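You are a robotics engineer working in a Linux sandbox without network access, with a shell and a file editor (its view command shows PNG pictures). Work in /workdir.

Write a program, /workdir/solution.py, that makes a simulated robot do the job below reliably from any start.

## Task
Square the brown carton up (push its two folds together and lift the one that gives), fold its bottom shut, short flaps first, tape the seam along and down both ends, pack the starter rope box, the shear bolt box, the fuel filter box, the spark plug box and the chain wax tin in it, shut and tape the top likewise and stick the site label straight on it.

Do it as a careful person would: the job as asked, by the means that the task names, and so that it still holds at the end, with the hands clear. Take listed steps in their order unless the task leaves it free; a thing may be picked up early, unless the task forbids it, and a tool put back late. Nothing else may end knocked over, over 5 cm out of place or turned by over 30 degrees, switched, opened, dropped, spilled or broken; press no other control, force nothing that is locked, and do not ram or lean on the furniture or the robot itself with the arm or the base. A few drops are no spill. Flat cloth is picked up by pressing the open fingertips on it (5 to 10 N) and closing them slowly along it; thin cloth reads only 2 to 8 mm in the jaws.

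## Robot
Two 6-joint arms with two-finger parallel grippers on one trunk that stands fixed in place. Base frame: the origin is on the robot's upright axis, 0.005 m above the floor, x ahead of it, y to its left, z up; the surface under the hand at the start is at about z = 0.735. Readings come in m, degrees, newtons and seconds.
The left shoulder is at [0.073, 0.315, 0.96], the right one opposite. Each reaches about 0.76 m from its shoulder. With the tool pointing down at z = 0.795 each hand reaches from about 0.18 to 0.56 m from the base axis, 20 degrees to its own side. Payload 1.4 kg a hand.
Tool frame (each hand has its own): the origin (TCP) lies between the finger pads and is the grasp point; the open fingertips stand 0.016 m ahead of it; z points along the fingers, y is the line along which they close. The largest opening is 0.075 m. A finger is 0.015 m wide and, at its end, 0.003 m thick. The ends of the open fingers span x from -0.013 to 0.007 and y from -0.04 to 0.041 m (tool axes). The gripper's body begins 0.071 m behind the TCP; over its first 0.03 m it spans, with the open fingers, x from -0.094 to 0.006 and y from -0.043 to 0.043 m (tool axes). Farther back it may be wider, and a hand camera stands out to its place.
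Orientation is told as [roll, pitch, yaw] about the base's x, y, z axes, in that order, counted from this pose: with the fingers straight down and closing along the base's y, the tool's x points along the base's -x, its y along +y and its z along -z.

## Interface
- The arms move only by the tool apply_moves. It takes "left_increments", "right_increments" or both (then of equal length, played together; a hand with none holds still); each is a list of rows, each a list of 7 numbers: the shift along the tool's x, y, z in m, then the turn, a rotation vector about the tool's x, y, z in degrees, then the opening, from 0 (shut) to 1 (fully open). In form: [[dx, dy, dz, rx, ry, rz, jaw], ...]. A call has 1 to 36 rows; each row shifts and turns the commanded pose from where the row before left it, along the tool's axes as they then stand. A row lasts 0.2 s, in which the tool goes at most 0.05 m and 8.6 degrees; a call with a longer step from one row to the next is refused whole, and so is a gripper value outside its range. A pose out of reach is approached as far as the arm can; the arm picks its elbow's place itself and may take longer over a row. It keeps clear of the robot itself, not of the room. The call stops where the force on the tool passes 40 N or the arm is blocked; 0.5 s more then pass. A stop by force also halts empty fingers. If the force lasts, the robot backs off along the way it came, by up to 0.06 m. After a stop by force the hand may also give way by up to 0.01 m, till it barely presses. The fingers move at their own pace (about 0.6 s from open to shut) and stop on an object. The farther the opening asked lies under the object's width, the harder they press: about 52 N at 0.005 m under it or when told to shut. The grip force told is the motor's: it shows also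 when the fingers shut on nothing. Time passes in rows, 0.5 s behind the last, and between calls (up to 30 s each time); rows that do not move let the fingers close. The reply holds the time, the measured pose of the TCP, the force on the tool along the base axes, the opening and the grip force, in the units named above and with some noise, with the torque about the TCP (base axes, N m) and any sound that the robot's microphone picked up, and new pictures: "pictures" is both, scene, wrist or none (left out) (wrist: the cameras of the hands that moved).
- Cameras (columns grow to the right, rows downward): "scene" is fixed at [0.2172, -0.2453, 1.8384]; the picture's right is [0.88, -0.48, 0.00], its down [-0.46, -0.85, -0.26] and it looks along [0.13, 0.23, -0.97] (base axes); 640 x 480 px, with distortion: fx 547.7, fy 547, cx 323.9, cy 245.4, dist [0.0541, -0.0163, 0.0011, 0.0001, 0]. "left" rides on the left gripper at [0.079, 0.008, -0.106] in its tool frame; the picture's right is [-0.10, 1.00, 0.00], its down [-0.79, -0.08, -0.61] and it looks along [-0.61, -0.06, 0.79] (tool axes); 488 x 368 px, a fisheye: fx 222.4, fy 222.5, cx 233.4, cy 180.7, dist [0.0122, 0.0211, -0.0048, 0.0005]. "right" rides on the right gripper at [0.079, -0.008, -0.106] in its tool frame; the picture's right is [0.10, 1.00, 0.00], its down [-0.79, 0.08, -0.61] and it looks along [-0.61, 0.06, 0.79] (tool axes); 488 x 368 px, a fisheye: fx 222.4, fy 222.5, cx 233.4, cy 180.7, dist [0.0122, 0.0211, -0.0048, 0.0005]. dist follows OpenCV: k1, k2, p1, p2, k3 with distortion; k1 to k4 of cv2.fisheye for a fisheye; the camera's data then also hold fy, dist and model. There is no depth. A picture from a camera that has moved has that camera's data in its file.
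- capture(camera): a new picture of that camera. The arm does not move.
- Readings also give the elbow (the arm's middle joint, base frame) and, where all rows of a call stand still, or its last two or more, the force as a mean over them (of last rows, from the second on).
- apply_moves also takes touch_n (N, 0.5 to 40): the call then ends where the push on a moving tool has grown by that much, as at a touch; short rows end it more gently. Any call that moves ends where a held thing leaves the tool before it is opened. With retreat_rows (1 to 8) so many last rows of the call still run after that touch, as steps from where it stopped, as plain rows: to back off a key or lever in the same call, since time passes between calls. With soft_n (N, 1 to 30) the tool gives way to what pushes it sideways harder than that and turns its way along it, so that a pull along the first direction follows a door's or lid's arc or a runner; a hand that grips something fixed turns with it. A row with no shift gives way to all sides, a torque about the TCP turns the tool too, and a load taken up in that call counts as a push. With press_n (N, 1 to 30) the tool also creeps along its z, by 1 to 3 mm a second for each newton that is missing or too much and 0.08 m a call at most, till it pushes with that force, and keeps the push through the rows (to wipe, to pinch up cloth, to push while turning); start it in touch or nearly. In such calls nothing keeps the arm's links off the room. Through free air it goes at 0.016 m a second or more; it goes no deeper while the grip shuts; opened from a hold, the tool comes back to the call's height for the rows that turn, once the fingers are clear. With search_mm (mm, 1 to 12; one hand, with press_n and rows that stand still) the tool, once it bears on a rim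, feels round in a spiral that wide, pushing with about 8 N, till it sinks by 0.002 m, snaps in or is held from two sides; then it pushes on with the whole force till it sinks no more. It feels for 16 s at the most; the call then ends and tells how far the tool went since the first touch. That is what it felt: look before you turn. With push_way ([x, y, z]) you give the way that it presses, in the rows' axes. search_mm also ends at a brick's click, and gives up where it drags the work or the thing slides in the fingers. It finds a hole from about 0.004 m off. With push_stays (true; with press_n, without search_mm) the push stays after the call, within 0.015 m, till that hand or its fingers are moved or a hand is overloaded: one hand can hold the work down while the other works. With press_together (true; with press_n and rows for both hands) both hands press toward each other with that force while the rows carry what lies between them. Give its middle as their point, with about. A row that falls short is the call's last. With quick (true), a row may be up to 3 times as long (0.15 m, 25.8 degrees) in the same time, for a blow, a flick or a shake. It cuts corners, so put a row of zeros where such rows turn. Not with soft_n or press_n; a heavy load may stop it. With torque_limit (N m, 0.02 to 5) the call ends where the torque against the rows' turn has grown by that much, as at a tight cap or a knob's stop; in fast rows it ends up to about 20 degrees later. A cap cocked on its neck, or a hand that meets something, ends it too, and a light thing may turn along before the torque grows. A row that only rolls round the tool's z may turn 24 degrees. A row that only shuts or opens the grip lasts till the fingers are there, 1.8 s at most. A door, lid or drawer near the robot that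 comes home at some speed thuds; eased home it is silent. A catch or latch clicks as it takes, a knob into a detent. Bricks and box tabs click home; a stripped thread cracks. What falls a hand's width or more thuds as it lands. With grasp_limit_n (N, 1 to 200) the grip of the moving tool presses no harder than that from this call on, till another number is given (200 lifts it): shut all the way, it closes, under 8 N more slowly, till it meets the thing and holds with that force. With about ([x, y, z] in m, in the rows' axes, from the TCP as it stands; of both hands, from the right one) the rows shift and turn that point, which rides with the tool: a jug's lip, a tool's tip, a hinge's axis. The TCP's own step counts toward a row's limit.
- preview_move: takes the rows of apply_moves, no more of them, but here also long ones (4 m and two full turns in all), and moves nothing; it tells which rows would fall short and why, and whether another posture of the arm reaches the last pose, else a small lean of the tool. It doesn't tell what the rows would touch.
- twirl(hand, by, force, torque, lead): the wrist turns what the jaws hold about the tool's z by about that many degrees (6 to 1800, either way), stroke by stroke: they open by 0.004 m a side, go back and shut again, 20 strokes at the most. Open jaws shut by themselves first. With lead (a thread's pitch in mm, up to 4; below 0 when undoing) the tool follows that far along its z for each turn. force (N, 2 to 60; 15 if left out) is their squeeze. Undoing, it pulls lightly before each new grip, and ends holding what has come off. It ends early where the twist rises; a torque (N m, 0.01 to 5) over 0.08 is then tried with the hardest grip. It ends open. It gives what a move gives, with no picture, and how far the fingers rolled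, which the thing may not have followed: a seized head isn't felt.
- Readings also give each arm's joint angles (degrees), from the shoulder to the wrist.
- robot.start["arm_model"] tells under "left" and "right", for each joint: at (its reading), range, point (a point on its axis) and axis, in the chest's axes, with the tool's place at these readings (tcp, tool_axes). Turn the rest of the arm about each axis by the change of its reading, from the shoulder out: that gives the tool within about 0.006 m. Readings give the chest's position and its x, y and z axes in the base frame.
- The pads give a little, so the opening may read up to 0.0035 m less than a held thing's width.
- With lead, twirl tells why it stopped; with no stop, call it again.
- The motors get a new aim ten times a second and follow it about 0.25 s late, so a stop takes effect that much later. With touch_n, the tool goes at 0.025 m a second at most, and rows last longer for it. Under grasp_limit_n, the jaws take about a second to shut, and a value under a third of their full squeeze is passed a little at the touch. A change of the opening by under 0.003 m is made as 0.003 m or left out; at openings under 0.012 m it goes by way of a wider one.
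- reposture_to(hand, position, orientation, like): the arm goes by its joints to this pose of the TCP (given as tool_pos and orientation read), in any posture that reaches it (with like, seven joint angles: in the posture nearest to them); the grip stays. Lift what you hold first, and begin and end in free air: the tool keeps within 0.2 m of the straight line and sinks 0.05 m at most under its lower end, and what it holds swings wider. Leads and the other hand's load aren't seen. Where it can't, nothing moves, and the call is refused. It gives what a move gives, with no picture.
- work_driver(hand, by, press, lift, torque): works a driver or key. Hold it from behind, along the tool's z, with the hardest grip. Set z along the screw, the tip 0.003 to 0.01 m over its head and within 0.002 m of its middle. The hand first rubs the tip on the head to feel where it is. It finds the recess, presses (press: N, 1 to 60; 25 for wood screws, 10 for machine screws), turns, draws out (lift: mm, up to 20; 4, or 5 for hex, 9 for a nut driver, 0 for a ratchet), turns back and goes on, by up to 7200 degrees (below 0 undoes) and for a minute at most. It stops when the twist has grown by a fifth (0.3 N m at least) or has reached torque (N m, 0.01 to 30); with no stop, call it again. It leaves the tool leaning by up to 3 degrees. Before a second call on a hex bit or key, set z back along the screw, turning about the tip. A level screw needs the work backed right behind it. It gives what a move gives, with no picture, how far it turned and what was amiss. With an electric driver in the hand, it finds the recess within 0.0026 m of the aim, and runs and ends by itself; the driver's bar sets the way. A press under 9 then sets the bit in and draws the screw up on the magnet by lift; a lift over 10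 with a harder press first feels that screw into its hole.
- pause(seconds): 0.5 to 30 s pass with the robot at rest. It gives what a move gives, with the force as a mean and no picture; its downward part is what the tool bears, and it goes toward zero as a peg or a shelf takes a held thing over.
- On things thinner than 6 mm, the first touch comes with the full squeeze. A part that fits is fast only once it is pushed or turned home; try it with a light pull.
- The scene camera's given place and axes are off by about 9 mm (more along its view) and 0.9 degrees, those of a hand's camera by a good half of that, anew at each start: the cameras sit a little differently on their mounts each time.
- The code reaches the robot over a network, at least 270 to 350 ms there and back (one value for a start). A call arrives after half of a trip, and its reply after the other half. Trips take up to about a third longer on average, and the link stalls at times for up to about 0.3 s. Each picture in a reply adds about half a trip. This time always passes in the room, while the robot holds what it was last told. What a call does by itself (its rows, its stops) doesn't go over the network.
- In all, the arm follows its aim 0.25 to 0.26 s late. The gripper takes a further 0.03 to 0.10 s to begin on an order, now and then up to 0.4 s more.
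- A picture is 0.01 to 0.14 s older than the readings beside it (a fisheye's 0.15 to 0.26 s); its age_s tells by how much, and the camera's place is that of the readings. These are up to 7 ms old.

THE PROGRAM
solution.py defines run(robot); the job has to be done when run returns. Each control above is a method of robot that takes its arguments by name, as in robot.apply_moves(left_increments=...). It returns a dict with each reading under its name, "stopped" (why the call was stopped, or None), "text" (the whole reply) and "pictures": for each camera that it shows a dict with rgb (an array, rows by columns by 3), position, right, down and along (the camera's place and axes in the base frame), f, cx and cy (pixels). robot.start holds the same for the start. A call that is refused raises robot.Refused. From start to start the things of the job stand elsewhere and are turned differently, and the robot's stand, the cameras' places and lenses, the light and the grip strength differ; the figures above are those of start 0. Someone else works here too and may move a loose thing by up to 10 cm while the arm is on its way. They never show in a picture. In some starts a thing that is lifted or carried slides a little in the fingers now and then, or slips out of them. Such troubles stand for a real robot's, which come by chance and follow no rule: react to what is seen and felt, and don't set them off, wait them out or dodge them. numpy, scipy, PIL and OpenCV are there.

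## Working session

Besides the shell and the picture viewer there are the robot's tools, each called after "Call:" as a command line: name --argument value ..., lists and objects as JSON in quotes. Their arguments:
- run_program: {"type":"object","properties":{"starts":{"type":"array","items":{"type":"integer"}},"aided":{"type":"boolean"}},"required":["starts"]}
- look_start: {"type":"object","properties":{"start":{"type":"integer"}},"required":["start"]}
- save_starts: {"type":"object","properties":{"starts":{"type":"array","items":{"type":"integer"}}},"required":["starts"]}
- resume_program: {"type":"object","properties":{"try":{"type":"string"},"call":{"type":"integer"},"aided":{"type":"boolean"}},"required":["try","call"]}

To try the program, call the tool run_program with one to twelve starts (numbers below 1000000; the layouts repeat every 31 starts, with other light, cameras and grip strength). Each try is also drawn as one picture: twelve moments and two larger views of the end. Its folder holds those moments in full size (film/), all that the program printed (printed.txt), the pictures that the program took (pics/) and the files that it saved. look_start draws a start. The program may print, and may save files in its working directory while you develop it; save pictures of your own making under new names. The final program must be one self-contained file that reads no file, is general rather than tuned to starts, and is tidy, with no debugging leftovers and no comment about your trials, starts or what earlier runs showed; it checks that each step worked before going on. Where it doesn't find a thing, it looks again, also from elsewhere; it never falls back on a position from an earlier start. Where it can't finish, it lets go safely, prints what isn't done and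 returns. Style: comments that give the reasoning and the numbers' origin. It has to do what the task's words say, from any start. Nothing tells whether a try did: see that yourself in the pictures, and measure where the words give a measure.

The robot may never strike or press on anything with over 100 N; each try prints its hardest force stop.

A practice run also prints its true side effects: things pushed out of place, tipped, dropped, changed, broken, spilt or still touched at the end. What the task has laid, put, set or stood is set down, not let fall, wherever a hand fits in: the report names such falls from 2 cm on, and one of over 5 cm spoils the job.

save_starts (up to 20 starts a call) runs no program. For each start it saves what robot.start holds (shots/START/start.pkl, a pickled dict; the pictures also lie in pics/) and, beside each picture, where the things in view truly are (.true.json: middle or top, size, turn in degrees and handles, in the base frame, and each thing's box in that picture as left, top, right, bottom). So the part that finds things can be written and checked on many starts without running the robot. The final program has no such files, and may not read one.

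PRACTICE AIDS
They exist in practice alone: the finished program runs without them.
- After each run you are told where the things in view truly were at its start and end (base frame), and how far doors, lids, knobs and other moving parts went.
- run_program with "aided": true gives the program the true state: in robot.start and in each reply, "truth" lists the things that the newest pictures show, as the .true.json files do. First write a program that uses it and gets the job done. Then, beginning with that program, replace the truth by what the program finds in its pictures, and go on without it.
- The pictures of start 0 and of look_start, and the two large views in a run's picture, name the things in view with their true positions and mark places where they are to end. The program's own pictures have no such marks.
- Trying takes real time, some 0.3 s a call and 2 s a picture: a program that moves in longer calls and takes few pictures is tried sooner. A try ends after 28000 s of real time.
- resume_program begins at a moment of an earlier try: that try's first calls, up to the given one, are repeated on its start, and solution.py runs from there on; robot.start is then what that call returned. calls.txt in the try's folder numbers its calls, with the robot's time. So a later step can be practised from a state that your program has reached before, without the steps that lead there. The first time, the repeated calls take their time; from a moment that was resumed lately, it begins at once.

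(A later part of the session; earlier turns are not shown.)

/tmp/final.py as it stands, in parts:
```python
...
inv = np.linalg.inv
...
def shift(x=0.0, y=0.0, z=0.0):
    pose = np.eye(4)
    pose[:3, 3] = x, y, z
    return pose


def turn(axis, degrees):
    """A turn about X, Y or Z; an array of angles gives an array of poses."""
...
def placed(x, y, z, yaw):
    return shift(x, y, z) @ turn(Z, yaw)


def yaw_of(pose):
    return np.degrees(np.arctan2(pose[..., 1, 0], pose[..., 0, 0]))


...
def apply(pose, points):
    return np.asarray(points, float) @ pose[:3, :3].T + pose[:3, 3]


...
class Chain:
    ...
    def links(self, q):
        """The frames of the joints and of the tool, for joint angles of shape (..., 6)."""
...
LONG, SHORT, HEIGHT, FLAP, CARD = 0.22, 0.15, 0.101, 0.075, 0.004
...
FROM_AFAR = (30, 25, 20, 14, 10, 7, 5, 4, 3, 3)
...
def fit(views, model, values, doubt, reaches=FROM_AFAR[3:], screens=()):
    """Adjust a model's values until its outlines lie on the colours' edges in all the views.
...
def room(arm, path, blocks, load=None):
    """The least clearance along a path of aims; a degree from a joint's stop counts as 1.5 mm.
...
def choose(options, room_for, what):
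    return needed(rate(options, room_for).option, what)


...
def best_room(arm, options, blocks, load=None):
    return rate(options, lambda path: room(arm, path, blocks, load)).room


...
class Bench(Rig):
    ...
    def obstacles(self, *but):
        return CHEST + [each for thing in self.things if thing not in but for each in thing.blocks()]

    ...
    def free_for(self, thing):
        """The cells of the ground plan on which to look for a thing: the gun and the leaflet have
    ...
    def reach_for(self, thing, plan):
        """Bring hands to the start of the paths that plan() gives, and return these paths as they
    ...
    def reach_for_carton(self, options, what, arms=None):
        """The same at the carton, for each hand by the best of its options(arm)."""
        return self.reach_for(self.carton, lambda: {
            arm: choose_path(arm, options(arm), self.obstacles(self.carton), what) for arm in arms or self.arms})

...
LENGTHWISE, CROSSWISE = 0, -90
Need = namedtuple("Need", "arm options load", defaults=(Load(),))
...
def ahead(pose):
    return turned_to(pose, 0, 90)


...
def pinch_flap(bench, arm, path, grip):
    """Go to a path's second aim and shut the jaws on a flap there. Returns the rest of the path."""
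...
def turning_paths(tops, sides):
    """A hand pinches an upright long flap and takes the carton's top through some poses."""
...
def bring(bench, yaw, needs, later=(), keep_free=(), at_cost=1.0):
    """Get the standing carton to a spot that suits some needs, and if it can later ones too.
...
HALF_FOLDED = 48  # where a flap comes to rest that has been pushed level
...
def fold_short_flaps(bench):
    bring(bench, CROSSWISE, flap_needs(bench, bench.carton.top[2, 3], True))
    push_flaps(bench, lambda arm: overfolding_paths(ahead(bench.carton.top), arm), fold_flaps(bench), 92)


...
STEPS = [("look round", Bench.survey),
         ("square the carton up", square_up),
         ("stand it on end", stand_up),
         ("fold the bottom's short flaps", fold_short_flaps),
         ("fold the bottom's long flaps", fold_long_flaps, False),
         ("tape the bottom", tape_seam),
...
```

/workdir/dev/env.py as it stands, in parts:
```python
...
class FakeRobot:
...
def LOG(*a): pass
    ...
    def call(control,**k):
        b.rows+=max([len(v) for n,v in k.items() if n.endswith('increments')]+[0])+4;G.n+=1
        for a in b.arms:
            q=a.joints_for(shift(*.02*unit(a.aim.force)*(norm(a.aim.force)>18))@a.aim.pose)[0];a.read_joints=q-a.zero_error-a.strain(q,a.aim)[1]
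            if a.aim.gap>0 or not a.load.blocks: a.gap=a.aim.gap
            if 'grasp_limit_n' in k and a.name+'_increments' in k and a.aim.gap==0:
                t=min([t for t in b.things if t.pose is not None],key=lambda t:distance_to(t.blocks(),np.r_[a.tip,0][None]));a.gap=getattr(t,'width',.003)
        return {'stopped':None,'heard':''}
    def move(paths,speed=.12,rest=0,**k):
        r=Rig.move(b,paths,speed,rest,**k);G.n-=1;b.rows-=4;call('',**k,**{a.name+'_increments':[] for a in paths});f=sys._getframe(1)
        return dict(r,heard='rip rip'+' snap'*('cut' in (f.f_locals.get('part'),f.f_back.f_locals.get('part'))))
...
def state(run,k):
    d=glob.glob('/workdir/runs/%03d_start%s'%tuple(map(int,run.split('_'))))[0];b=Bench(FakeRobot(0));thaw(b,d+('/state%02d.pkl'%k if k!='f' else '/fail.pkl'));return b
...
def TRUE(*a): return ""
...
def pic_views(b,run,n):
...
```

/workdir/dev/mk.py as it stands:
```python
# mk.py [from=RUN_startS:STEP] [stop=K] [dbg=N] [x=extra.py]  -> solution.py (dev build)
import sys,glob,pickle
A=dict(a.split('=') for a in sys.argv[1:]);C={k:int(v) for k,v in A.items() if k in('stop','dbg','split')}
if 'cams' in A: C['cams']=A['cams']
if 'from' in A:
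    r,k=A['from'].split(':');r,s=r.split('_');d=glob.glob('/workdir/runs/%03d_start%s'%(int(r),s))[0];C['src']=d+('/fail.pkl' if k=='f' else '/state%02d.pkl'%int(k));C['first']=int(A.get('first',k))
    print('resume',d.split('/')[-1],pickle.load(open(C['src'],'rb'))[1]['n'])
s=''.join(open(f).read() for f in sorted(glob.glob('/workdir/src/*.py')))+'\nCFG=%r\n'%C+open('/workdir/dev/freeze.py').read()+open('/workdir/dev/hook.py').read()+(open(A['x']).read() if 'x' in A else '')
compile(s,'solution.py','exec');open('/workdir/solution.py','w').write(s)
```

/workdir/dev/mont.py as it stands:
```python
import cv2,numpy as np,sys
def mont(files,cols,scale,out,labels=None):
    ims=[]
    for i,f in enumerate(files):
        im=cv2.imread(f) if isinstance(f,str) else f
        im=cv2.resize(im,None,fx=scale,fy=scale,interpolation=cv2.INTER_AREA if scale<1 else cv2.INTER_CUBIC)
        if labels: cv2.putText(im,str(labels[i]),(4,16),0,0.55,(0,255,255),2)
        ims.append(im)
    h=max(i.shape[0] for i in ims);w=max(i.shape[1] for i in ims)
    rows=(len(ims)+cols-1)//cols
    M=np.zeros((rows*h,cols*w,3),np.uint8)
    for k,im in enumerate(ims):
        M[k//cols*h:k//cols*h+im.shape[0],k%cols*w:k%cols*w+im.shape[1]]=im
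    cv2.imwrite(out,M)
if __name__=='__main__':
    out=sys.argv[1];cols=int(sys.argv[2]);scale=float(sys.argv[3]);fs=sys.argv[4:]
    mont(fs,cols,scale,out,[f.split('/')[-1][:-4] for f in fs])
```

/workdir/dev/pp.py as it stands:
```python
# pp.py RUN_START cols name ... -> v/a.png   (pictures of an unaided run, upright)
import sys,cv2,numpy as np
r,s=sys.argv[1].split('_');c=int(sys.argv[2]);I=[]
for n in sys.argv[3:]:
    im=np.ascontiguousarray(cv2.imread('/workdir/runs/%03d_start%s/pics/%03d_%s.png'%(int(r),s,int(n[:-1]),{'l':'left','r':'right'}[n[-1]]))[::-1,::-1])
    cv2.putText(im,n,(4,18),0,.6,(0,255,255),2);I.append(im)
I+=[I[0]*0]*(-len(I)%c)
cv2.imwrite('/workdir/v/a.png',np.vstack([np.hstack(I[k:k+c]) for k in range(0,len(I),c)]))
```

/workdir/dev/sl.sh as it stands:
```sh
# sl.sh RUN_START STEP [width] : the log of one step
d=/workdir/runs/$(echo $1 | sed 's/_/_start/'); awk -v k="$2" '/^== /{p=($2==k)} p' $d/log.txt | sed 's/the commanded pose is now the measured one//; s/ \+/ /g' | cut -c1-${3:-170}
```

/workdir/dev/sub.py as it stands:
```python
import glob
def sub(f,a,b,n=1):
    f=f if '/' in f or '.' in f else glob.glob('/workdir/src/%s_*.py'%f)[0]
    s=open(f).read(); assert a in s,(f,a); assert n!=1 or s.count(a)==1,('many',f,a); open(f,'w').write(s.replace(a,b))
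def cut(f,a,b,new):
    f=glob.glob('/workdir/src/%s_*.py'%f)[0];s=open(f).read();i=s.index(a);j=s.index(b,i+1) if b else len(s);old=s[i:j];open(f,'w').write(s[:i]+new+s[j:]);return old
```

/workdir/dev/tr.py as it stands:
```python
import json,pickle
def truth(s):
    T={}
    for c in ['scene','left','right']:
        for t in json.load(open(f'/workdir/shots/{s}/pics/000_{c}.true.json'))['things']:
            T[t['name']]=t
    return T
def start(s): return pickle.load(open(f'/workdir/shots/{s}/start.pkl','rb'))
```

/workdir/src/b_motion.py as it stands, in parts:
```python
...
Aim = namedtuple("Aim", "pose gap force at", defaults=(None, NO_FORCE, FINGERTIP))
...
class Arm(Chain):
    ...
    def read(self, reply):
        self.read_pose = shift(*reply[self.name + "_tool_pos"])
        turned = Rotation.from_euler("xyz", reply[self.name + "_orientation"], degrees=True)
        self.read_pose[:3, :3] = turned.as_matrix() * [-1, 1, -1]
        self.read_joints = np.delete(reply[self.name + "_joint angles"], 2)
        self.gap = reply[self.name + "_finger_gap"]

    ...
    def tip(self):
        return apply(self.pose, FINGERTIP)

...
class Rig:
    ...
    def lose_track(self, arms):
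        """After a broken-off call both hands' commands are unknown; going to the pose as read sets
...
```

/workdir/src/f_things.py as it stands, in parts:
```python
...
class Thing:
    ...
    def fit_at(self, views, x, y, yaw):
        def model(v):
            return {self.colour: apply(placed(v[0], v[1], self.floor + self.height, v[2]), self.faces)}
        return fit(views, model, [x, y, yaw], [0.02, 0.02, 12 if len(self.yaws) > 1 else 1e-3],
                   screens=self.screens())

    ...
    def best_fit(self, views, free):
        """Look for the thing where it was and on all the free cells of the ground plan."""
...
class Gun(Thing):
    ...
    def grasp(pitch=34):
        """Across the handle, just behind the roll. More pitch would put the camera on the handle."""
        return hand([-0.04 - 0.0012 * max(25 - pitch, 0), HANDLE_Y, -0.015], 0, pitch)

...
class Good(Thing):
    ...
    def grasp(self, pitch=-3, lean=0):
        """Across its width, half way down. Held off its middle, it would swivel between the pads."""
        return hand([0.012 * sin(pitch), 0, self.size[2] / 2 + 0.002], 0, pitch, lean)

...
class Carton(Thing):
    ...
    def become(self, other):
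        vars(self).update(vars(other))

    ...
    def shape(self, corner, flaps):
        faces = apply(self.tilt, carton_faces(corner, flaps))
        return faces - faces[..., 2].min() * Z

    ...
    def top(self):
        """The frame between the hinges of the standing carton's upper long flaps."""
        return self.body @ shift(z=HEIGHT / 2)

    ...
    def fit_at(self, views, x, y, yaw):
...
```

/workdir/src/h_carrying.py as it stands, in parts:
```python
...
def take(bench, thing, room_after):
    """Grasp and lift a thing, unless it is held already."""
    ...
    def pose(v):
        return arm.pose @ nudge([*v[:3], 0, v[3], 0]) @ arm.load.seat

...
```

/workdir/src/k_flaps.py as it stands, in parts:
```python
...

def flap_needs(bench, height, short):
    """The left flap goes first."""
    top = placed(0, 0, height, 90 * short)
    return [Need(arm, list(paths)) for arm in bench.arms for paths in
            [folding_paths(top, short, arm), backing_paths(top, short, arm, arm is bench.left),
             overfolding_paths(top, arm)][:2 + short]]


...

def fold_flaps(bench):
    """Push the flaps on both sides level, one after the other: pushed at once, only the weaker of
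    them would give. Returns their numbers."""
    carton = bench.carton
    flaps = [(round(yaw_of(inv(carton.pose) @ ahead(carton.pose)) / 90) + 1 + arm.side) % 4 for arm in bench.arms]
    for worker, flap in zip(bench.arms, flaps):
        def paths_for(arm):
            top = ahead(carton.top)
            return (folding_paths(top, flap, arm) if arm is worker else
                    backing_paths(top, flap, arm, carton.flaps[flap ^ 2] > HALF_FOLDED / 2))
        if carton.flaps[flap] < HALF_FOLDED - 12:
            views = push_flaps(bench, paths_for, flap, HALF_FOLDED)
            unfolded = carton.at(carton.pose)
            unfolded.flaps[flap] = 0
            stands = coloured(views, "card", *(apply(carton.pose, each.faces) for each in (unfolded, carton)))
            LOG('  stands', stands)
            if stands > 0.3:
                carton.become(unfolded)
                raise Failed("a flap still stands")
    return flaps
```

```bash
cd /workdir && python3 - <<'E'
exec(open('/workdir/dev/env.py').read())
import os
b=state('163_223',13);c=b.carton
for n in (316,310,304,290,276,262,248,236,231,217):
    V=pic_views(b,'162_223',n)
    def model(v): return {"card": apply(placed(v[0], v[1], 0, v[2]),c.shape(v[3], np.r_[v[4:], c.flaps[4:]]))}
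    f=c.fit_at(V,*c.pose[:2,3],yaw_of(c.pose))
    if f.match<.6: f=c.best_fit(V,b.free_for(c))
    f=fit(V,model,f.values,[.03,.03,10,.5,8,8,8,8],FROM_AFAR);c.take(f.values)
    print(n,f.values.round(3),'%.2f'%f.match,f.doubt[4:].round(1))
E
python3 dev/pp.py 162_223 3 209l 217l 231l 209r 217r 231r
for r in 147 149 151 152 154 157 158; do for d in runs/${r}_*; do sed -n '/== 8 /,/== 13/p' $d/log.txt | grep -o "[fb]tf=-\?[0-9]*" | sort | uniq -c | tr '\n' ' ' | sed "s|^|$d |;s|$|\n|"; done; done | grep tf; sed -n 1,400p src/j_spots.py | sed -n '/^def astride/,$p'
```

```text
316 [  0.313  -0.072 -87.668  88.032   4.867   3.641   2.139   7.397] 0.92 [0.8 1.7 0.8 1.6]
310 [  0.317  -0.055 -90.861  87.812   6.871   4.58    3.196   4.144] 0.81 [1.4 1.7 0.8 1.1]
304 [  0.321  -0.056 -90.167  87.817   3.08    2.825   5.032  -4.933] 0.79 [1.3 6.7 1.1 3.4]
290 [  0.32   -0.055 -90.658  87.758   3.881  -5.037   2.42   -5.808] 0.80 [1.  2.4 1.  7.3]
276 [  0.321  -0.056 -89.866  88.477   8.482  -3.1     0.653  -8.442] 0.84 [1.  2.  0.9 4.1]
262 [  0.323  -0.056 -89.511  88.657   7.843  -7.228   1.445  -8.442] 0.82 [1.1 3.3 0.9 8. ]
248 [  0.325  -0.057 -90.167  88.504   6.661  -2.815   2.709  -7.358] 0.85 [1.  2.6 0.9 6.9]
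236 [  0.32   -0.057 -90.417  88.701   8.82   -3.718  -0.596  -0.387] 0.82 [0.8 7.9 1.  1.7]
231 [   0.404   -0.2   -182.923   88.484   10.997    2.007    1.516    4.796] 0.89 [0.7 5.7 1.9 1.4]
217 [  0.403  -0.198 176.989  88.096  12.266   4.235   2.198   6.628] 0.89 [1.  1.6 1.8 1.7]
def astride(hinge, arm, place, push, pitch, lean, gap):
    """Open jaws that push inward and down with the outer pad; the fingers' shells would slip."""
    return touching(hinge, place * [1, arm.side, 1], turn(X, -arm.side * lean) @ hand(0 * Z, 0, pitch),
                    [0.006, arm.side * gap / 2, TIP], [0, -arm.side * push[0], -push[1]], gap)


def clasping_paths(frames, arm, width=SHORT):
    """Both hands hold the carton between their outer pads, just under its upper edges, and take the
    point between them through some frames. Under a squeeze of 9 N the soft wrists would buckle."""
    # How far the pads are out and up from where they hold, and the squeeze.
    closing = [(0.012, 0.06, 0), (0.012, 0, 0), (0, 0, 0)]
    stages = [*((frames[0], *stage) for stage in closing), *((frame, 0, 0, 5) for frame in frames),
              *((frames[-1], *stage) for stage in closing[::-1])]
    for pitch, lean in itertools.product((15, 28, 3, 40), (48, 57)):
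        yield abs(pitch - 15) / 1e4 + (lean - 48) / 3000, [
            astride(frame, arm, np.array([0, width / 2 + CARD + out, up]), (squeeze, -0.1 * squeeze),
                    pitch, lean, OPENING) for frame, out, up, squeeze in stages]


def tipping_paths(carton, goal, arm):
    """Lifted by its near upper corner, the standing carton swings under that by its own weight.
    It is then let down over the edge that is lowest."""
    corner = np.array([-LONG / 2 - CARD + 0.022, 0, carton.top[2, 3] + CARD - 0.022])
    start, edge = ahead(carton.pose) @ shift(*corner), goal @ shift(-carton.body[2, 3])
    return clasping_paths([start, start, *(
        edge @ shift(*apply(turn(Y, angle), corner - (LONG / 2 + CARD) * X) + lift * Z)
        for angle, lift in ((54, 0.004), (63, 0.002), (72, 0), (81, 0), (90, -0.002), (90, -0.002)))], arm)


def tipping_needs(bench, carton, goal=None):
    """What each hand has to do to tip the carton, about where it is or toward a goal."""
    paths_for = tipping_paths if carton.stands else raising_paths
    return [Need(arm, list(paths_for(carton, ahead(carton.pose if goal is None else goal), arm)))
            for arm in bench.arms]


def tip_over(bench, yaw, later=()):
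    """Roll the carton a quarter turn away from the robot: both hands lay it down, one raises it."""
    carton, blocks = bench.carton, bench.fixtures()
    tipped = carton.tipped(ahead(carton.pose))
    raising = tipping_needs(bench, tipped.at(np.eye(4)))

    def needs_for(spot, arms):
        return [need for need in tipping_needs(bench, carton, spot) if need.arm in arms]

    def room_for(plan):
        spare = room_at(np.eye(4), needs_for(*plan), blocks)
        if spare > 0 and carton.stands:
            return min(spare, max(room_at(plan[0], [need], blocks) for need in raising))
        return with_later(spare, plan[0], later, blocks)

    teams = [(0, bench.arms)] if carton.stands else [
        (AMPLE - score, [need.arm]) for need in pinching_needs(bench, carton, np.eye(4))
        for score in [score_at(np.eye(4), need, blocks)] if score > -0.002]
    spots = [(cost + abs(change[5]) / 1e4, spot) for cost, spot in spots_for(bench, tipped, yaw)
             for change in [change_of(ahead(carton.pose), ahead(spot))]
             if norm(change[:2]) < 0.16 and abs(change[5]) < 25]
    plans = [(cost + extra, (spot, arms)) for cost, spot in spots for extra, arms in teams]
    plan = rate(plans, room_for).option
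    if not plan and not carton.stands:
        make_raisable(bench)
    spot, arms = needed(plan, "tip the carton")
    LOG('  tip', spot[:2, 3], int(yaw_of(spot)), [arm.name for arm in arms], room_for((spot, arms)))
    make_way(bench, [hull(carton, carton.pose, 0), hull(tipped, spot, 0.025)], needs=needs_for(spot, arms))
    paths = bench.reach_for_carton(lambda arm: needs_for(spot, [arm])[0].options, "tip the carton", arms)
    if not carton.stands:
        paths = {arm: pinch_flap(bench, arm, path, 10) for arm, path in paths.items()}
    try:
        bench.move(paths, speed=0.07)
    except Failed as trouble:
        print(f"While tipping the carton, {trouble}.")
        recover(bench)
    if bench.recognise(carton.tipped(ahead(spot)), carton.at(carton.pose)) > 0:
        raise Failed("the carton did not tip over")


def way_to(bench, goal):
    """Poses that lead the standing carton to a goal, if need be in a bow round what is fixed."""
    carton, shares = bench.carton, np.linspace(0, 1, 9)
    straight = [between(carton.pose, goal, share) for share in shares]
    ways = [(np.hypot(x, y) / 20, [shift(x * sin(180 * share), y * sin(180 * share)) @ pose
                                   for share, pose in zip(shares, straight)])
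            for x, y in itertools.product((0, -0.025, 0.025, -0.05, 0.05), repeat=2)]
    return rate(ways, lambda way: standing_room(bench, carton, way[1:], overhang=0.07).min() + 0.005).option


def turning_paths(tops, sides):
    """A hand pinches an upright long flap and takes the carton's top through some poses."""
    for side, along, back, pitch in itertools.product(sides, (0, 0.03, -0.03), (0, 180), (25, 10, 40)):
        grasp = hand([along, side * (SHORT + CARD) / 2, 0.04], back, pitch)
        first, last = tops[0] @ grasp, tops[-1] @ grasp
        yield abs(along) / 20 + abs(pitch - 25) / 1e4, [
            Aim(shift(z=0.09) @ first, 0.04), Aim(first, 0.04),
            *(Aim(shift(z=0.004) @ top @ grasp, 0) for top in tops),
            Aim(last, 0), *[Aim(last, 0.04)] * 3, Aim(shift(z=0.08) @ last, 0.04)]


def drag_toward(bench, goal, sides):
    """Take the standing carton by a long flap, as far toward a goal as one grasp will go."""
    carton = bench.carton
    ways = list(filter(None, (way_to(bench, goal @ turn(Z, half)) for half in (0, 180))))

    def best(blocks):
        options = [(cost + abs(change_of(way[0], way[-1])[5]) / 1e4 + extra, (arm, path, way[:count]))
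                   for way in ways for count, extra in ((9, 0), (7, 0.01), (5, 0.011), (3, 0.02))
                   for cost, path in turning_paths([pose @ shift(z=carton.top[2, 3])
                                                    for pose in [carton.pose, *way[1:count]]], sides)
                   for arm in bench.free_arms()]
        return choose(options, lambda option: room(*option[:2], blocks), "turn the carton")

    arm, path, way = best(bench.fixtures())
    ways = [way]
    make_way(bench, [hull(carton, pose, 0.01) for pose in way[1:]] + [hull(carton, goal, 0.02)])
    (arm, path), = bench.reach_for(carton, lambda: dict([best(bench.obstacles(carton))[:2]])).items()
    rest = pinch_flap(bench, arm, path, 30)
    try:
        bench.move({arm: rest}, speed=0.08)
    finally:
        carton.pose = upright(arm.pose @ inv(path[1].pose) @ carton.pose)
    bench.find(carton, bench.look())


def carrying_paths(carton, poses, arm):
    """By its upper edges, however it rests; an open tube may lean to one side."""
    middle = shift(0, -carton.is_tube * SHORT / 2 * cos(carton.corner),
                   carton.top[2, 3] - 0.014 if carton.stands else 2 * carton.body[2, 3] - 0.018)
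    return clasping_paths([ahead(pose) @ middle for pose in poses], arm, LONG if carton.is_tube else SHORT)


def lift_to(bench, goal):
    """With no upright long flap to take it by, both hands carry the carton."""
    carton = bench.carton
    way = needed(way_to(bench, turned_to(goal, yaw_of(carton.pose))), "carry the carton")
    make_way(bench, [hull(carton, pose, 0.015) for pose in way[1:]])
    bench.move(bench.reach_for_carton(lambda arm: carrying_paths(carton, [carton.pose, *way[1:]], arm),
                                      "carry the carton"), speed=0.06)
    carton.pose = way[-1]
    bench.find(carton, bench.look())


def make_raisable(bench):
    """Carry the lying carton to where a hand can raise it. Turned far, it would slip from the pads."""
    carton, blocks = bench.carton, bench.fixtures()
    askew = inv(ahead(carton.pose)) @ carton.pose
    raising = tipping_needs(bench, carton.at(askew))

    def room_for(pose):
        spare = min(best_room(arm, carrying_paths(carton, [pose], arm), blocks) for arm in bench.arms)
        return min(spare, max(score_at(ahead(pose), need, blocks) for need in raising)) if spare > 0 else spare

    spots = [(cost + abs(change_of(carton.pose, spot)[5]) / 3000, spot)
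             for cost, spot in spots_for(bench, carton, yaw_of(askew))]
    lift_to(bench, choose(spots, room_for, "raise the carton"))


def bring(bench, yaw, needs, later=(), keep_free=(), at_cost=1.0):
    """Get the standing carton to a spot that suits some needs, and if it can later ones too.
    It takes up blocks that are to be kept free only at some cost."""
    carton, blocks = bench.carton, bench.fixtures()
    terms = (0, keep_free), (at_cost, ())

    def room_for(spot, least=0.0):
        spare = room_at(spot, needs, blocks)
        return with_later(spare, spot, later, blocks) if spare > least else 0.0

    for moves in range(6):
        here = turned_to(carton.pose, yaw)
        # A spot that the carton has all but reached, and that still will not do, is too tight.
        spots = [(cost + extra + MOVE_COST * (1 + moves / 2 + moves * about_the_same(here, spot)), spot)
                 for extra, free in terms for cost, spot in spots_for(bench, carton, yaw, free)]
        if abs(wrap(yaw_of(here) - yaw)) < 42:
            spots += [(extra, here) for extra, free in terms if standing_room(bench, carton, [here], free)[0] > -0.005]
        # At first it is worth any cost to have room for the 5 mm by which a spot may be missed.
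        spot = rate(spots, lambda spot: room_for(spot, 0.005 / (1 + moves))).option
        if spot is None:
            spot = choose(spots, room_for, "work at the carton")
        LOG('  spot', spot[:2, 3], int(yaw_of(spot)), room_for(spot), 'here' if spot is here else '')
        if spot is here:
            return make_way(bench, [], here, needs)
        for thing in filter(None, [arm.load.thing for arm in bench.arms]):
            put(bench, thing, parking_places(bench, thing, [hull(carton, spot, 0.03)]))
        sides = [side for side in (1, -1) if carton.flaps[1 + side] < 25]
        if sides:
            drag_toward(bench, spot, sides)
        else:
            lift_to(bench, spot)
    raise Failed("the carton does not get to where the hands can work at it")
```

View /workdir/v/a.png

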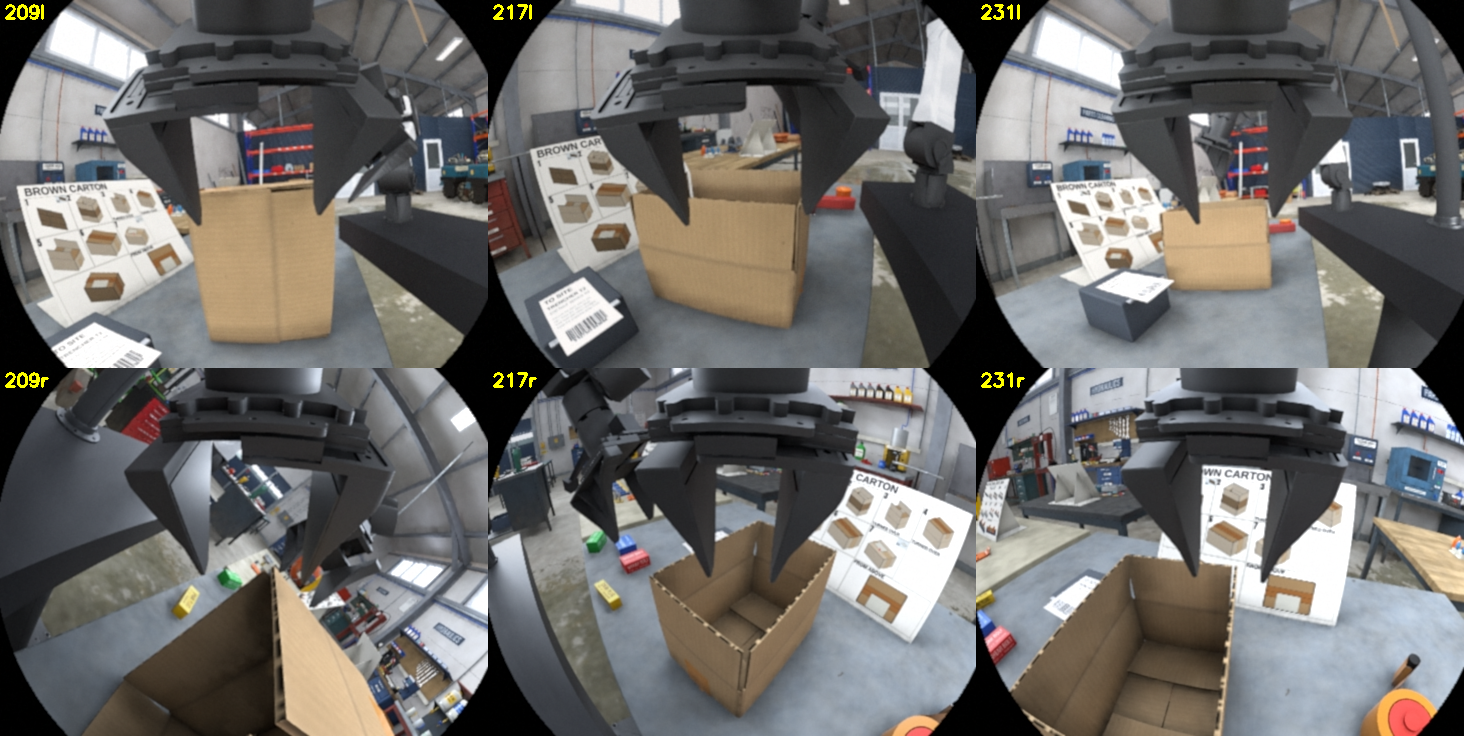

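```bash
cd /workdir && grep -n "^def pinch_flap" -A18 src/*.py | cut -d- -f3- ; python3 - <<'E'
exec(open('/workdir/dev/sub.py').read())
sub('k','''def flap_needs(bench''','''def unbending_paths(top, side):
    """A hand pinches a long flap and bends it outward. It presses down, or the carton would tip."""
    hinge = top @ shift(y=side * SHORT / 2)
    for cost, (above, grasp, *_) in turning_paths([top], [side]):
        def at(angle, press):
            return Aim(hinge @ turn(X, -side * angle) @ inv(hinge) @ grasp.pose, 0,
                       top[:3, :3] @ [0, -side * angle / 10, -press], apply(inv(grasp.pose), hinge[:3, 3]))
        yield cost, [above, grasp, at(0, 10), *[at(20, 10)] * 10, at(0, 0), *[grasp] * 3, above]


def flap_needs(bench''')
sub('k','''def fold_flaps(bench):''','''def unbend(bench):
    """A long flap that leans in by as little as 5 degrees bars the short ones with its edges."""
    carton, blocks = bench.carton, bench.obstacles(bench.carton)
    side = max((1, -1), key=lambda side: carton.flaps[1 + side])

    def plan():
        options = [(cost, (arm, path)) for cost, path in unbending_paths(carton.top, side) for arm in bench.arms]
        return dict([choose(options, lambda option: room(*option, blocks), "bend a long flap back")])

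    if carton.flaps[1 + side] > 2:
        (arm, path), = bench.reach_for(carton, plan).items()
        bench.move({arm: pinch_flap(bench, arm, path, 200)}, speed=0.06)
        LOG('  unbent', side, TRUE())
        carton.flaps[1 + side] = 0


def fold_flaps(bench):''')
sub('k','''            if stands > 0.3:
                carton.become(unfolded)
''','''            if stands > 0.3 or carton.flaps[flap] < HALF_FOLDED / 3:
                carton.become(unfolded)
                if flap % 2:
                    unbend(bench)
''')
E
python3 - <<'E'
exec(open('/workdir/dev/env.py').read())
import os
R=['163_223']+['158_%d'%s for s in range(210,222)]+['157_%d'%s for s in range(198,210)]+['154_%d'%s for s in range(190,198)]
for r in R:
    o=[]
    for k in (3,4,13,14):
        b=state(r,k);c=b.carton
        if k in (4,14):
            o.append((c.pose[:2,3].round(2).tolist(),[[int(1e3*best_room(a,unbending_paths(c.top,s),b.obstacles(c))) for a in b.arms] for s in (1,-1)],c.flaps[[0,2]].round().tolist()))
    print(r,o)
E
```

```text
src/j_spots.py:88:def pinch_flap(bench, arm, path, grip):
    """Go to a path's second aim and shut the jaws on a flap there. Returns the rest of the path."""
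    bench.move({arm: path[:2]}, speed=0.08)
    DBG('astride')
    bench.shut(arm, grip)
    DBG('pinched')
    if not 0.001 < arm.gap < path[1].gap - 0.025:
        bench.move({arm: [path[1]] * 3 + path[:1]}, speed=0.08)
        raise Failed("the fingers missed the flap")
    return path[2:]


def rolling(carton, goal, angles, shares):
    """The carton's frames as it is tipped over its far lower edge and drawn part way to a goal."""
    start = ahead(carton.pose)
    far = apply(inv(start) @ carton.pose, carton.faces)[..., 0].max()
    edges = start @ shift(far), goal @ shift(-carton.body[2, 3])
    return np.array([between(*edges, share) @ turn(Y, angle) @ shift(-far) for angle, share in zip(angles, shares)])

163_223 [([0.34, -0.14], [[-1000, 15], [-1000, 15]], [-1.0, -2.0]), ([0.32, -0.05], [[15, 15], [15, 15]], [0.0, 1.0])]
158_210 [([0.43, -0.01], [[-1000, -1000], [15, 15]], [1.0, -4.0]), ([0.45, -0.04], [[6, -1000], [15, 15]], [4.0, -2.0])]
158_211 [([0.4, -0.06], [[-1000, -1000], [15, 15]], [-2.0, -2.0]), ([0.36, 0.01], [[14, 10], [15, 15]], [-0.0, -1.0])]
158_212 [([0.4, -0.09], [[-1000, -1000], [15, 13]], [-1.0, -0.0]), ([0.36, -0.02], [[15, 15], [15, 15]], [-0.0, 1.0])]
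158_213 [([0.44, 0.0], [[-1000, -1000], [15, 15]], [-1.0, -3.0]), ([0.43, -0.07], [[15, 15], [-1000, -1000]], [2.0, 1.0])]
158_214 [([0.36, 0.06], [[-1000, -1000], [15, 15]], [-2.0, -1.0]), ([0.36, -0.01], [[15, 15], [13, -1000]], [2.0, 1.0])]
158_215 [([0.34, -0.17], [[-1000, -1000], [-1000, 14]], [-3.0, -2.0]), ([0.36, -0.07], [[-1000, 15], [15, 15]], [2.0, -1.0])]
158_216 [([0.36, 0.06], [[-1000, -1000], [15, 14]], [-1.0, -4.0]), ([0.38, 0.02], [[15, 15], [15, -1000]], [1.0, -0.0])]
158_217 [([0.36, -0.06], [[-1000, -1000], [15, 14]], [-2.0, -2.0]), ([0.35, 0.01], [[10, 15], [15, 15]], [-1.0, 2.0])]
158_218 [([0.42, 0.04], [[-1000, -1000], [15, 15]], [-1.0, -2.0]), ([0.43, -0.04], [[15, -1000], [15, 15]], [2.0, -0.0])]
158_219 [([0.4, 0.13], [[-1000, -1000], [15, 15]], [-2.0, -1.0]), ([0.43, -0.07], [[-1000, -1000], [15, 15]], [1.0, 3.0])]
158_220 [([0.36, -0.09], [[-1000, -1000], [15, 15]], [-1.0, -2.0]), ([0.34, -0.02], [[15, 15], [15, 15]], [-0.0, 1.0])]
158_221 [([0.32, -0.14], [[-1000, 14], [15, 15]], [-2.0, -1.0]), ([0.32, -0.04], [[15, 15], [15, 15]], [-0.0, 1.0])]
157_198 [([0.4, -0.02], [[-1000, -1000], [15, 15]], [-2.0, -1.0]), ([0.37, 0.03], [[15, -1000], [15, 15]], [0.0, 2.0])]
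157_199 [([0.47, -0.05], [[-1000, -1000], [15, 15]], [-2.0, 0.0]), ([0.45, -0.11], [[15, 15], [-1000, -1000]], [4.0, -1.0])]
157_200 [([0.42, 0.1], [[14, -1000], [15, -1000]], [-1.0, -2.0]), ([0.43, -0.0], [[15, 15], [15, -1000]], [-0.0, 3.0])]
157_201 [([0.4, -0.08], [[-1000, -1000], [15, 15]], [-1.0, -1.0]), ([0.34, -0.02], [[15, 15], [15, 15]], [0.0, 2.0])]
157_202 [([0.44, -0.08], [[-1000, -1000], [15, 15]], [-2.0, -1.0]), ([0.42, -0.04], [[-1000, 7], [15, 15]], [0.0, 3.0])]
157_203 [([0.4, -0.11], [[-1000, -1000], [15, 14]], [-0.0, -3.0]), ([0.36, 0.0], [[15, -1000], [15, 15]], [-0.0, -0.0])]
157_204 [([0.42, -0.08], [[-1000, -1000], [15, 15]], [-2.0, -1.0]), ([0.43, -0.07], [[-1000, -1000], [15, 15]], [1.0, 2.0])]
157_205 [([0.4, -0.07], [[-1000, -1000], [15, 15]], [-2.0, -0.0]), ([0.32, -0.05], [[15, 14], [15, 15]], [2.0, 1.0])]
157_206 [([0.38, -0.09], [[-1000, -1000], [15, 15]], [-2.0, -1.0]), ([0.36, -0.02], [[11, 15], [15, 15]], [0.0, 2.0])]
157_207 [([0.4, 0.01], [[-1000, -1000], [15, 15]], [-2.0, 1.0]), ([0.36, -0.02], [[13, 15], [15, 15]], [-0.0, 2.0])]
157_208 [([0.36, -0.03], [[9, -1000], [15, 15]], [-1.0, -0.0]), ([0.36, -0.0], [[15, 10], [15, 15]], [-1.0, 3.0])]
157_209 [([0.38, 0.04], [[-1000, -1000], [15, 15]], [-1.0, -4.0]), ([0.38, 0.02], [[15, 15], [15, -1000]], [0.0, 1.0])]
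154_190 [([0.32, -0.15], [[-1000, 15], [10, 11]], [-1.0, -1.0]), ([0.32, -0.05], [[15, 15], [15, 15]], [1.0, -0.0])]
154_191 [([0.42, 0.08], [[15, -1000], [15, -1000]], [-2.0, -2.0]), ([0.39, -0.02], [[15, 15], [15, -1000]], [2.0, 2.0])]
154_192 [([0.34, -0.14], [[-1000, 15], [4, 15]], [-1.0, -2.0]), ([0.32, -0.05], [[15, 15], [15, 15]], [1.0, 1.0])]
154_193 [([0.42, -0.08], [[-1000, -1000], [15, 14]], [-2.0, 0.0]), ([0.4, -0.06], [[-1000, -1000], [15, 15]], [-1.0, 1.0])]
154_194 [([0.32, -0.16], [[-1000, 14], [15, 12]], [-2.0, -1.0]), ([0.35, -0.02], [[15, 12], [15, 15]], [-2.0, 3.0])]
154_195 [([0.4, -0.15], [[15, 15], [-1000, -1000]], [-3.0, -2.0]), ([0.4, -0.05], [[15, 15], [-1000, -1000]], [1.0, 0.0])]
154_196 [([0.4, -0.04], [[-1000, -1000], [15, 15]], [-2.0, -1.0]), ([0.36, 0.0], [[12, 15], [15, 15]], [-0.0, 2.0])]
154_197 [([0.36, 0.11], [[-1000, -1000], [15, 15]], [-2.0, -1.0]), ([0.35, -0.0], [[15, 15], [13, 14]], [3.0, -1.0])]
```

```bash
cd /workdir && python3 - <<'E'
exec(open('/workdir/dev/sub.py').read())
cut('k','def unbend(bench):','def fold_flaps(bench):','''def unbend(bench, side):
    """A long flap that leans in by as little as 5 degrees bars the short ones with its edges."""
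    carton = bench.carton
    arm = bench.left if carton.pose[1, 3] > 0 else bench.right
    bring(bench, CROSSWISE, [Need(arm, list(unbending_paths(inv(ahead(carton.pose)) @ carton.top, side)))])
    paths = bench.reach_for_carton(lambda _: unbending_paths(carton.top, side), "bend a long flap back", [arm])
    bench.move({arm: pinch_flap(bench, arm, paths[arm], 200)}, speed=0.06)
    LOG('  unbent', side, TRUE())
    carton.flaps[1 + side] = 0


''')
sub('k','''                if flap % 2:
                    unbend(bench)
''','''                if flap % 2 and carton.flaps[[0, 2]].max() > 3:
                    unbend(bench, 1 if carton.flaps[2] > carton.flaps[0] else -1)
''')
E
cat > /tmp/x.py <<'E'
import sys
_first=[1]
def f2(b):
    if _first:
        _first.pop(); b.call('pause',seconds=.5)
        for a in b.arms: a.aim=Aim(a.links(a.read_joints)[-1],a.gap)
        b.lose_track(b.arms)
    fold_short_flaps(b)
STEPS[13]=("short",f2)
E
sed -n '/^def unbend(/,$p' src/k_flaps.py | head -16; python3 dev/mk.py from=163_223:13 stop=14 dbg=0 x=/tmp/x.py
```

```text
def unbend(bench, side):
    """A long flap that leans in by as little as 5 degrees bars the short ones with its edges."""
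    carton = bench.carton
    arm = bench.left if carton.pose[1, 3] > 0 else bench.right
    bring(bench, CROSSWISE, [Need(arm, list(unbending_paths(inv(ahead(carton.pose)) @ carton.top, side)))])
    paths = bench.reach_for_carton(lambda _: unbending_paths(carton.top, side), "bend a long flap back", [arm])
    bench.move({arm: pinch_flap(bench, arm, paths[arm], 200)}, speed=0.06)
    LOG('  unbent', side, TRUE())
    carton.flaps[1 + side] = 0


def fold_flaps(bench):
    """Push the flaps on both sides level, one after the other: pushed at once, only the weaker of
    them would give. Returns their numbers."""
    carton = bench.carton
    flaps = [(round(yaw_of(inv(carton.pose) @ ahead(carton.pose)) / 90) + 1 + arm.side) % 4 for arm in bench.arms]
resume 163_start223 261
```

Call:
resume_program --try "162_start223" --call 262 --aided true

```text
start 223: the program ran to its end; ended at 1030 s after 42 calls; force stops 0; side effects: none; picture: runs/164_start223/film.png
truly, at the start (base frame, m): brown carton middle [0.339, -0.128, 0.737], turned -89.0 degrees; starter rope box middle [0.447, 0.28, 0.748], turned 78.0 degrees; brown carton inside top [0.294, -0.128, 0.814], turned -89.0 degrees; shear bolt box middle [0.419, 0.166, 0.751], turned -9.0 degrees; fuel filter box middle [0.389, 0.079, 0.755], turned -55.0 degrees; spark plug box middle [0.301, 0.1, 0.749], turned -90.0 degrees; chain wax tin middle [0.166, -0.647, 0.753], turned -74.0 degrees; site label middle [0.542, -0.002, 0.811], turned -105.0 degrees; brown carton back wall middle [0.341, -0.277, 0.746], turned to 178.0 degrees (shut 90.0, open 0.0); brown carton back bottom flap middle [0.252, -0.278, 0.746], turned to 0.0 degrees (shut 90.0, open 0.0); brown carton back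 top flap middle [0.429, -0.276, 0.746], turned to 0.0 degrees (shut 90.0, open 0.0); brown carton front bottom flap middle [0.25, -0.129, 0.737], turned to 0.0 degrees (shut 90.0, open 0.0); brown carton left wall middle [0.339, -0.092, 0.744], turned to 2.0 degrees (shut 90.0, open 0.0); brown carton left bottom flap middle [0.254, -0.093, 0.744], turned to 0.0 degrees (shut 90.0, open 0.0); brown carton front top flap middle [0.428, -0.127, 0.737], turned to 0.0 degrees (shut 90.0, open 0.0); brown carton left top flap middle [0.423, -0.092, 0.744], turned to 0.0 degrees (shut 90.0, open 0.0)
truly, at the end (base frame, m): brown carton middle [0.241, -0.073, 0.788], turned 93.0 degrees; shear bolt box middle [0.362, -0.066, 0.78], turned -85.0 degrees; fuel filter box middle [0.266, -0.088, 0.76], turned -89.0 degrees; chain wax tin middle [0.305, -0.073, 0.791], turned 87.0 degrees; site label middle [0.542, -0.002, 0.811], turned -105.0 degrees; brown carton front top flap middle [0.238, -0.073, 0.877], turned to -3.9 degrees (shut 90.0, open 0.0); brown carton right top flap middle [0.312, 0.002, 0.831], turned to 96.3 degrees (shut 90.0, open 0.0); brown carton left top flap middle [0.323, -0.146, 0.832], turned to 94.1 degrees (shut 90.0, open 0.0); brown carton back top flap middle [0.395, -0.071, 0.877], turned to -0.5 degrees (shut 90.0, open 0.0); brown carton right wall middle [0.312, 0.04, 0.788], turned to 92.4 degrees (shut 90.0, open 0.0); brown carton left wall middle [0.324, -0.184, 0.788], turned to 92.4 degrees (shut 90.0, open 0.0); brown carton right bottom flap middle [0.312, 0.001, 0.743], turned to 92.5 degrees (shut 90.0, open 0.0); brown carton left bottom flap middle [0.323, -0.146, 0.741], turned to 89.8 degrees (shut 90.0, open 0.0); brown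 carton back wall middle [0.394, -0.071, 0.788], turned to 87.6 degrees (shut 90.0, open 0.0); label feeder middle [0.567, -0.009, 0.773], turned -105.0 degrees; red tape gun middle [0.305, -0.523, 0.765], turned -5.0 degrees
truly, parts that move: brown carton back wall turns from 90 (shut) to 0 (open) degrees: 178 at the start, 45 to 178 on the way, 87.6 at the end; brown carton back bottom flap turns from 90 (shut) to 0 (open) degrees: 0 at the start, -2.3 to 90.5 on the way, 90.1 at the end; brown carton back top flap turns from 90 (shut) to 0 (open) degrees: 0 at the start, -0.7 to 1.4 on the way, -0.5 at the end; brown carton front bottom flap turns from 90 (shut) to 0 (open) degrees: 0 at the start, -1.5 to 90.5 on the way, 90.1 at the end; brown carton left wall turns from 90 (shut) to 0 (open) degrees: 2 at the start, 2 to 135 on the way, 92.4 at the end; brown carton left bottom flap turns from 90 (shut) to 0 (open) degrees: 0 at the start, 0 to 161.1 on the way, 89.8 at the end; brown carton front top flap turns from 90 (shut) to 0 (open) degrees: 0 at the start, -3.9 to 18.6 on the way, -3.9 at the end; brown carton left top flap turns from 90 (shut) to 0 (open) degrees: 0 at the start, -3.2 to 158 on the way, 94.1 at the end
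Once more, since a flap still stands.
```

```bash
cd /workdir && sh dev/sl.sh 164_223 13 170
```

```text
== 13 short #261 t=0 cpu=1
 spot [ 0.32 -0.052] -90 0.015 here
 fit #266 carton [ 0.318 -0.056] [-90 88 5 0 4 5] m0.70 1089 d[-2 -4 1] ftf=5 lbf=90 lw=92 brown=[0.248, -0.053] 90
 folded |l e[-1 38 -6] 8d F[-1 8 15] g36 |r e[ 2 -14 -2] 3d F[ 0 -3 2] g49 ftf=5 lbf=90 ltf=2 lw=92 rbf=92 brown=[0.25, -0.07] 90
 fit #271 carton [ 0.313 -0.071] [-87 88 5 1 2 10] m0.85 1259 d[ -5 -15 3] ftf=5 lw=92 rbf=92 brown=[0.243, -0.073] 93
 stands -0.7207914
 spot [ 0.313 -0.071] -86 0.015 here
 fit #274 carton [ 0.313 -0.071] [-87 88 4 1 3 5] m0.84 970 d[0 1 0] ftf=5 lw=92 rbf=92 brown=[0.243, -0.073] 93
 > astride #275 t=931 |l e[-1 -1 1] 0d F[2 0 0] g35 |r e[ 0 -2 -1] 1d F[1 1 1] g40 fbf=90 ftf=5 lbf=89 lw=92 brown=[0.243, -0.073] 93
 > pinched #277 t=934 |l e[-1 -1 1] 0d F[3 0 0] g35 |r e[ 0 -2 -3] 0d F[-1 0 3] g2 fbf=90 lbf=89 lw=92 brown=[0.242, -0.073] 93
 unbent -1 ftf=-3 lw=92 rbf=92 brown=[0.241, -0.073] 93
 FAILED #279 a flap still stands
 spot [ 0.313 -0.071] -86 0.015 here
 fit #283 carton [ 0.31 -0.071] [-87 88 -3 2 3 7] m0.72 997 d[-3 0 0] ftf=-3 lbf=89 lw=92 brown=[0.241, -0.073] 93
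 folded |l e[-3 -1 -5] 0d F[ 1 -2 4] g35 |r e[-2 -3 -3] 1d F[0 0 1] g49 ftf=-3 lw=92 rbf=92 rtf=91 brown=[0.241, -0.073] 93
 fit #288 carton [ 0.31 -0.071] [-87 88 -3 2 1 56] m0.81 1054 d[1 0 0] ftf=-3 lbf=89 lw=92 rbf=92 rtf=52 brown=[0.241, -0.073] 93
 stands -0.97561103
 fit #290 carton [ 0.31 -0.071] [-87 88 -3 3 2 57] m0.70 1286 d[0 0 0] ftf=-3 lw=92 rbf=92 rtf=52 brown=[0.241, -0.073] 93
 folded |l e[-2 1 -1] 0d F[0 0 1] g74 |r e[ 1 -1 0] 0d F[-1 -1 8] g35 ftf=-3 ltf=86 lw=92 rbf=92 rtf=52 brown=[0.241, -0.073] 93
 fit #295 carton [ 0.31 -0.071] [-87 88 -2 54 1 57] m0.88 1041 d[ 0 -1 0] ftf=-3 lbf=89 ltf=49 lw=92 rbf=92 rtf=52 brown=[0.241, -0.073] 93
 stands -0.92306167
 fit #297 carton [ 0.312 -0.071] [-87 88 -3 54 0 55] m0.78 1144 d[2 0 0] bbf=90 ftf=-3 lbf=89 ltf=49 lw=92 rtf=52 brown=[0.241, -0.073] 93
 folded |l e[-4 9 -1] 2d F[-2 -1 2] g0 |r e[-2 -8 -2] 2d F[-2 1 2] g0 bbf=90 fbf=90 ftf=-3 lbf=89 ltf=158 lw=92 rtf=161 brown=[0.241, -0.073] 93
 fit #303 carton [ 0.31 -0.071] [-87 88 -2 94 1 95] m0.90 1144 d[-2 1 0] ftf=-3 lbf=89 ltf=94 lw=92 rbf=92 rtf=96 brown=[0.241, -0.073] 93
```

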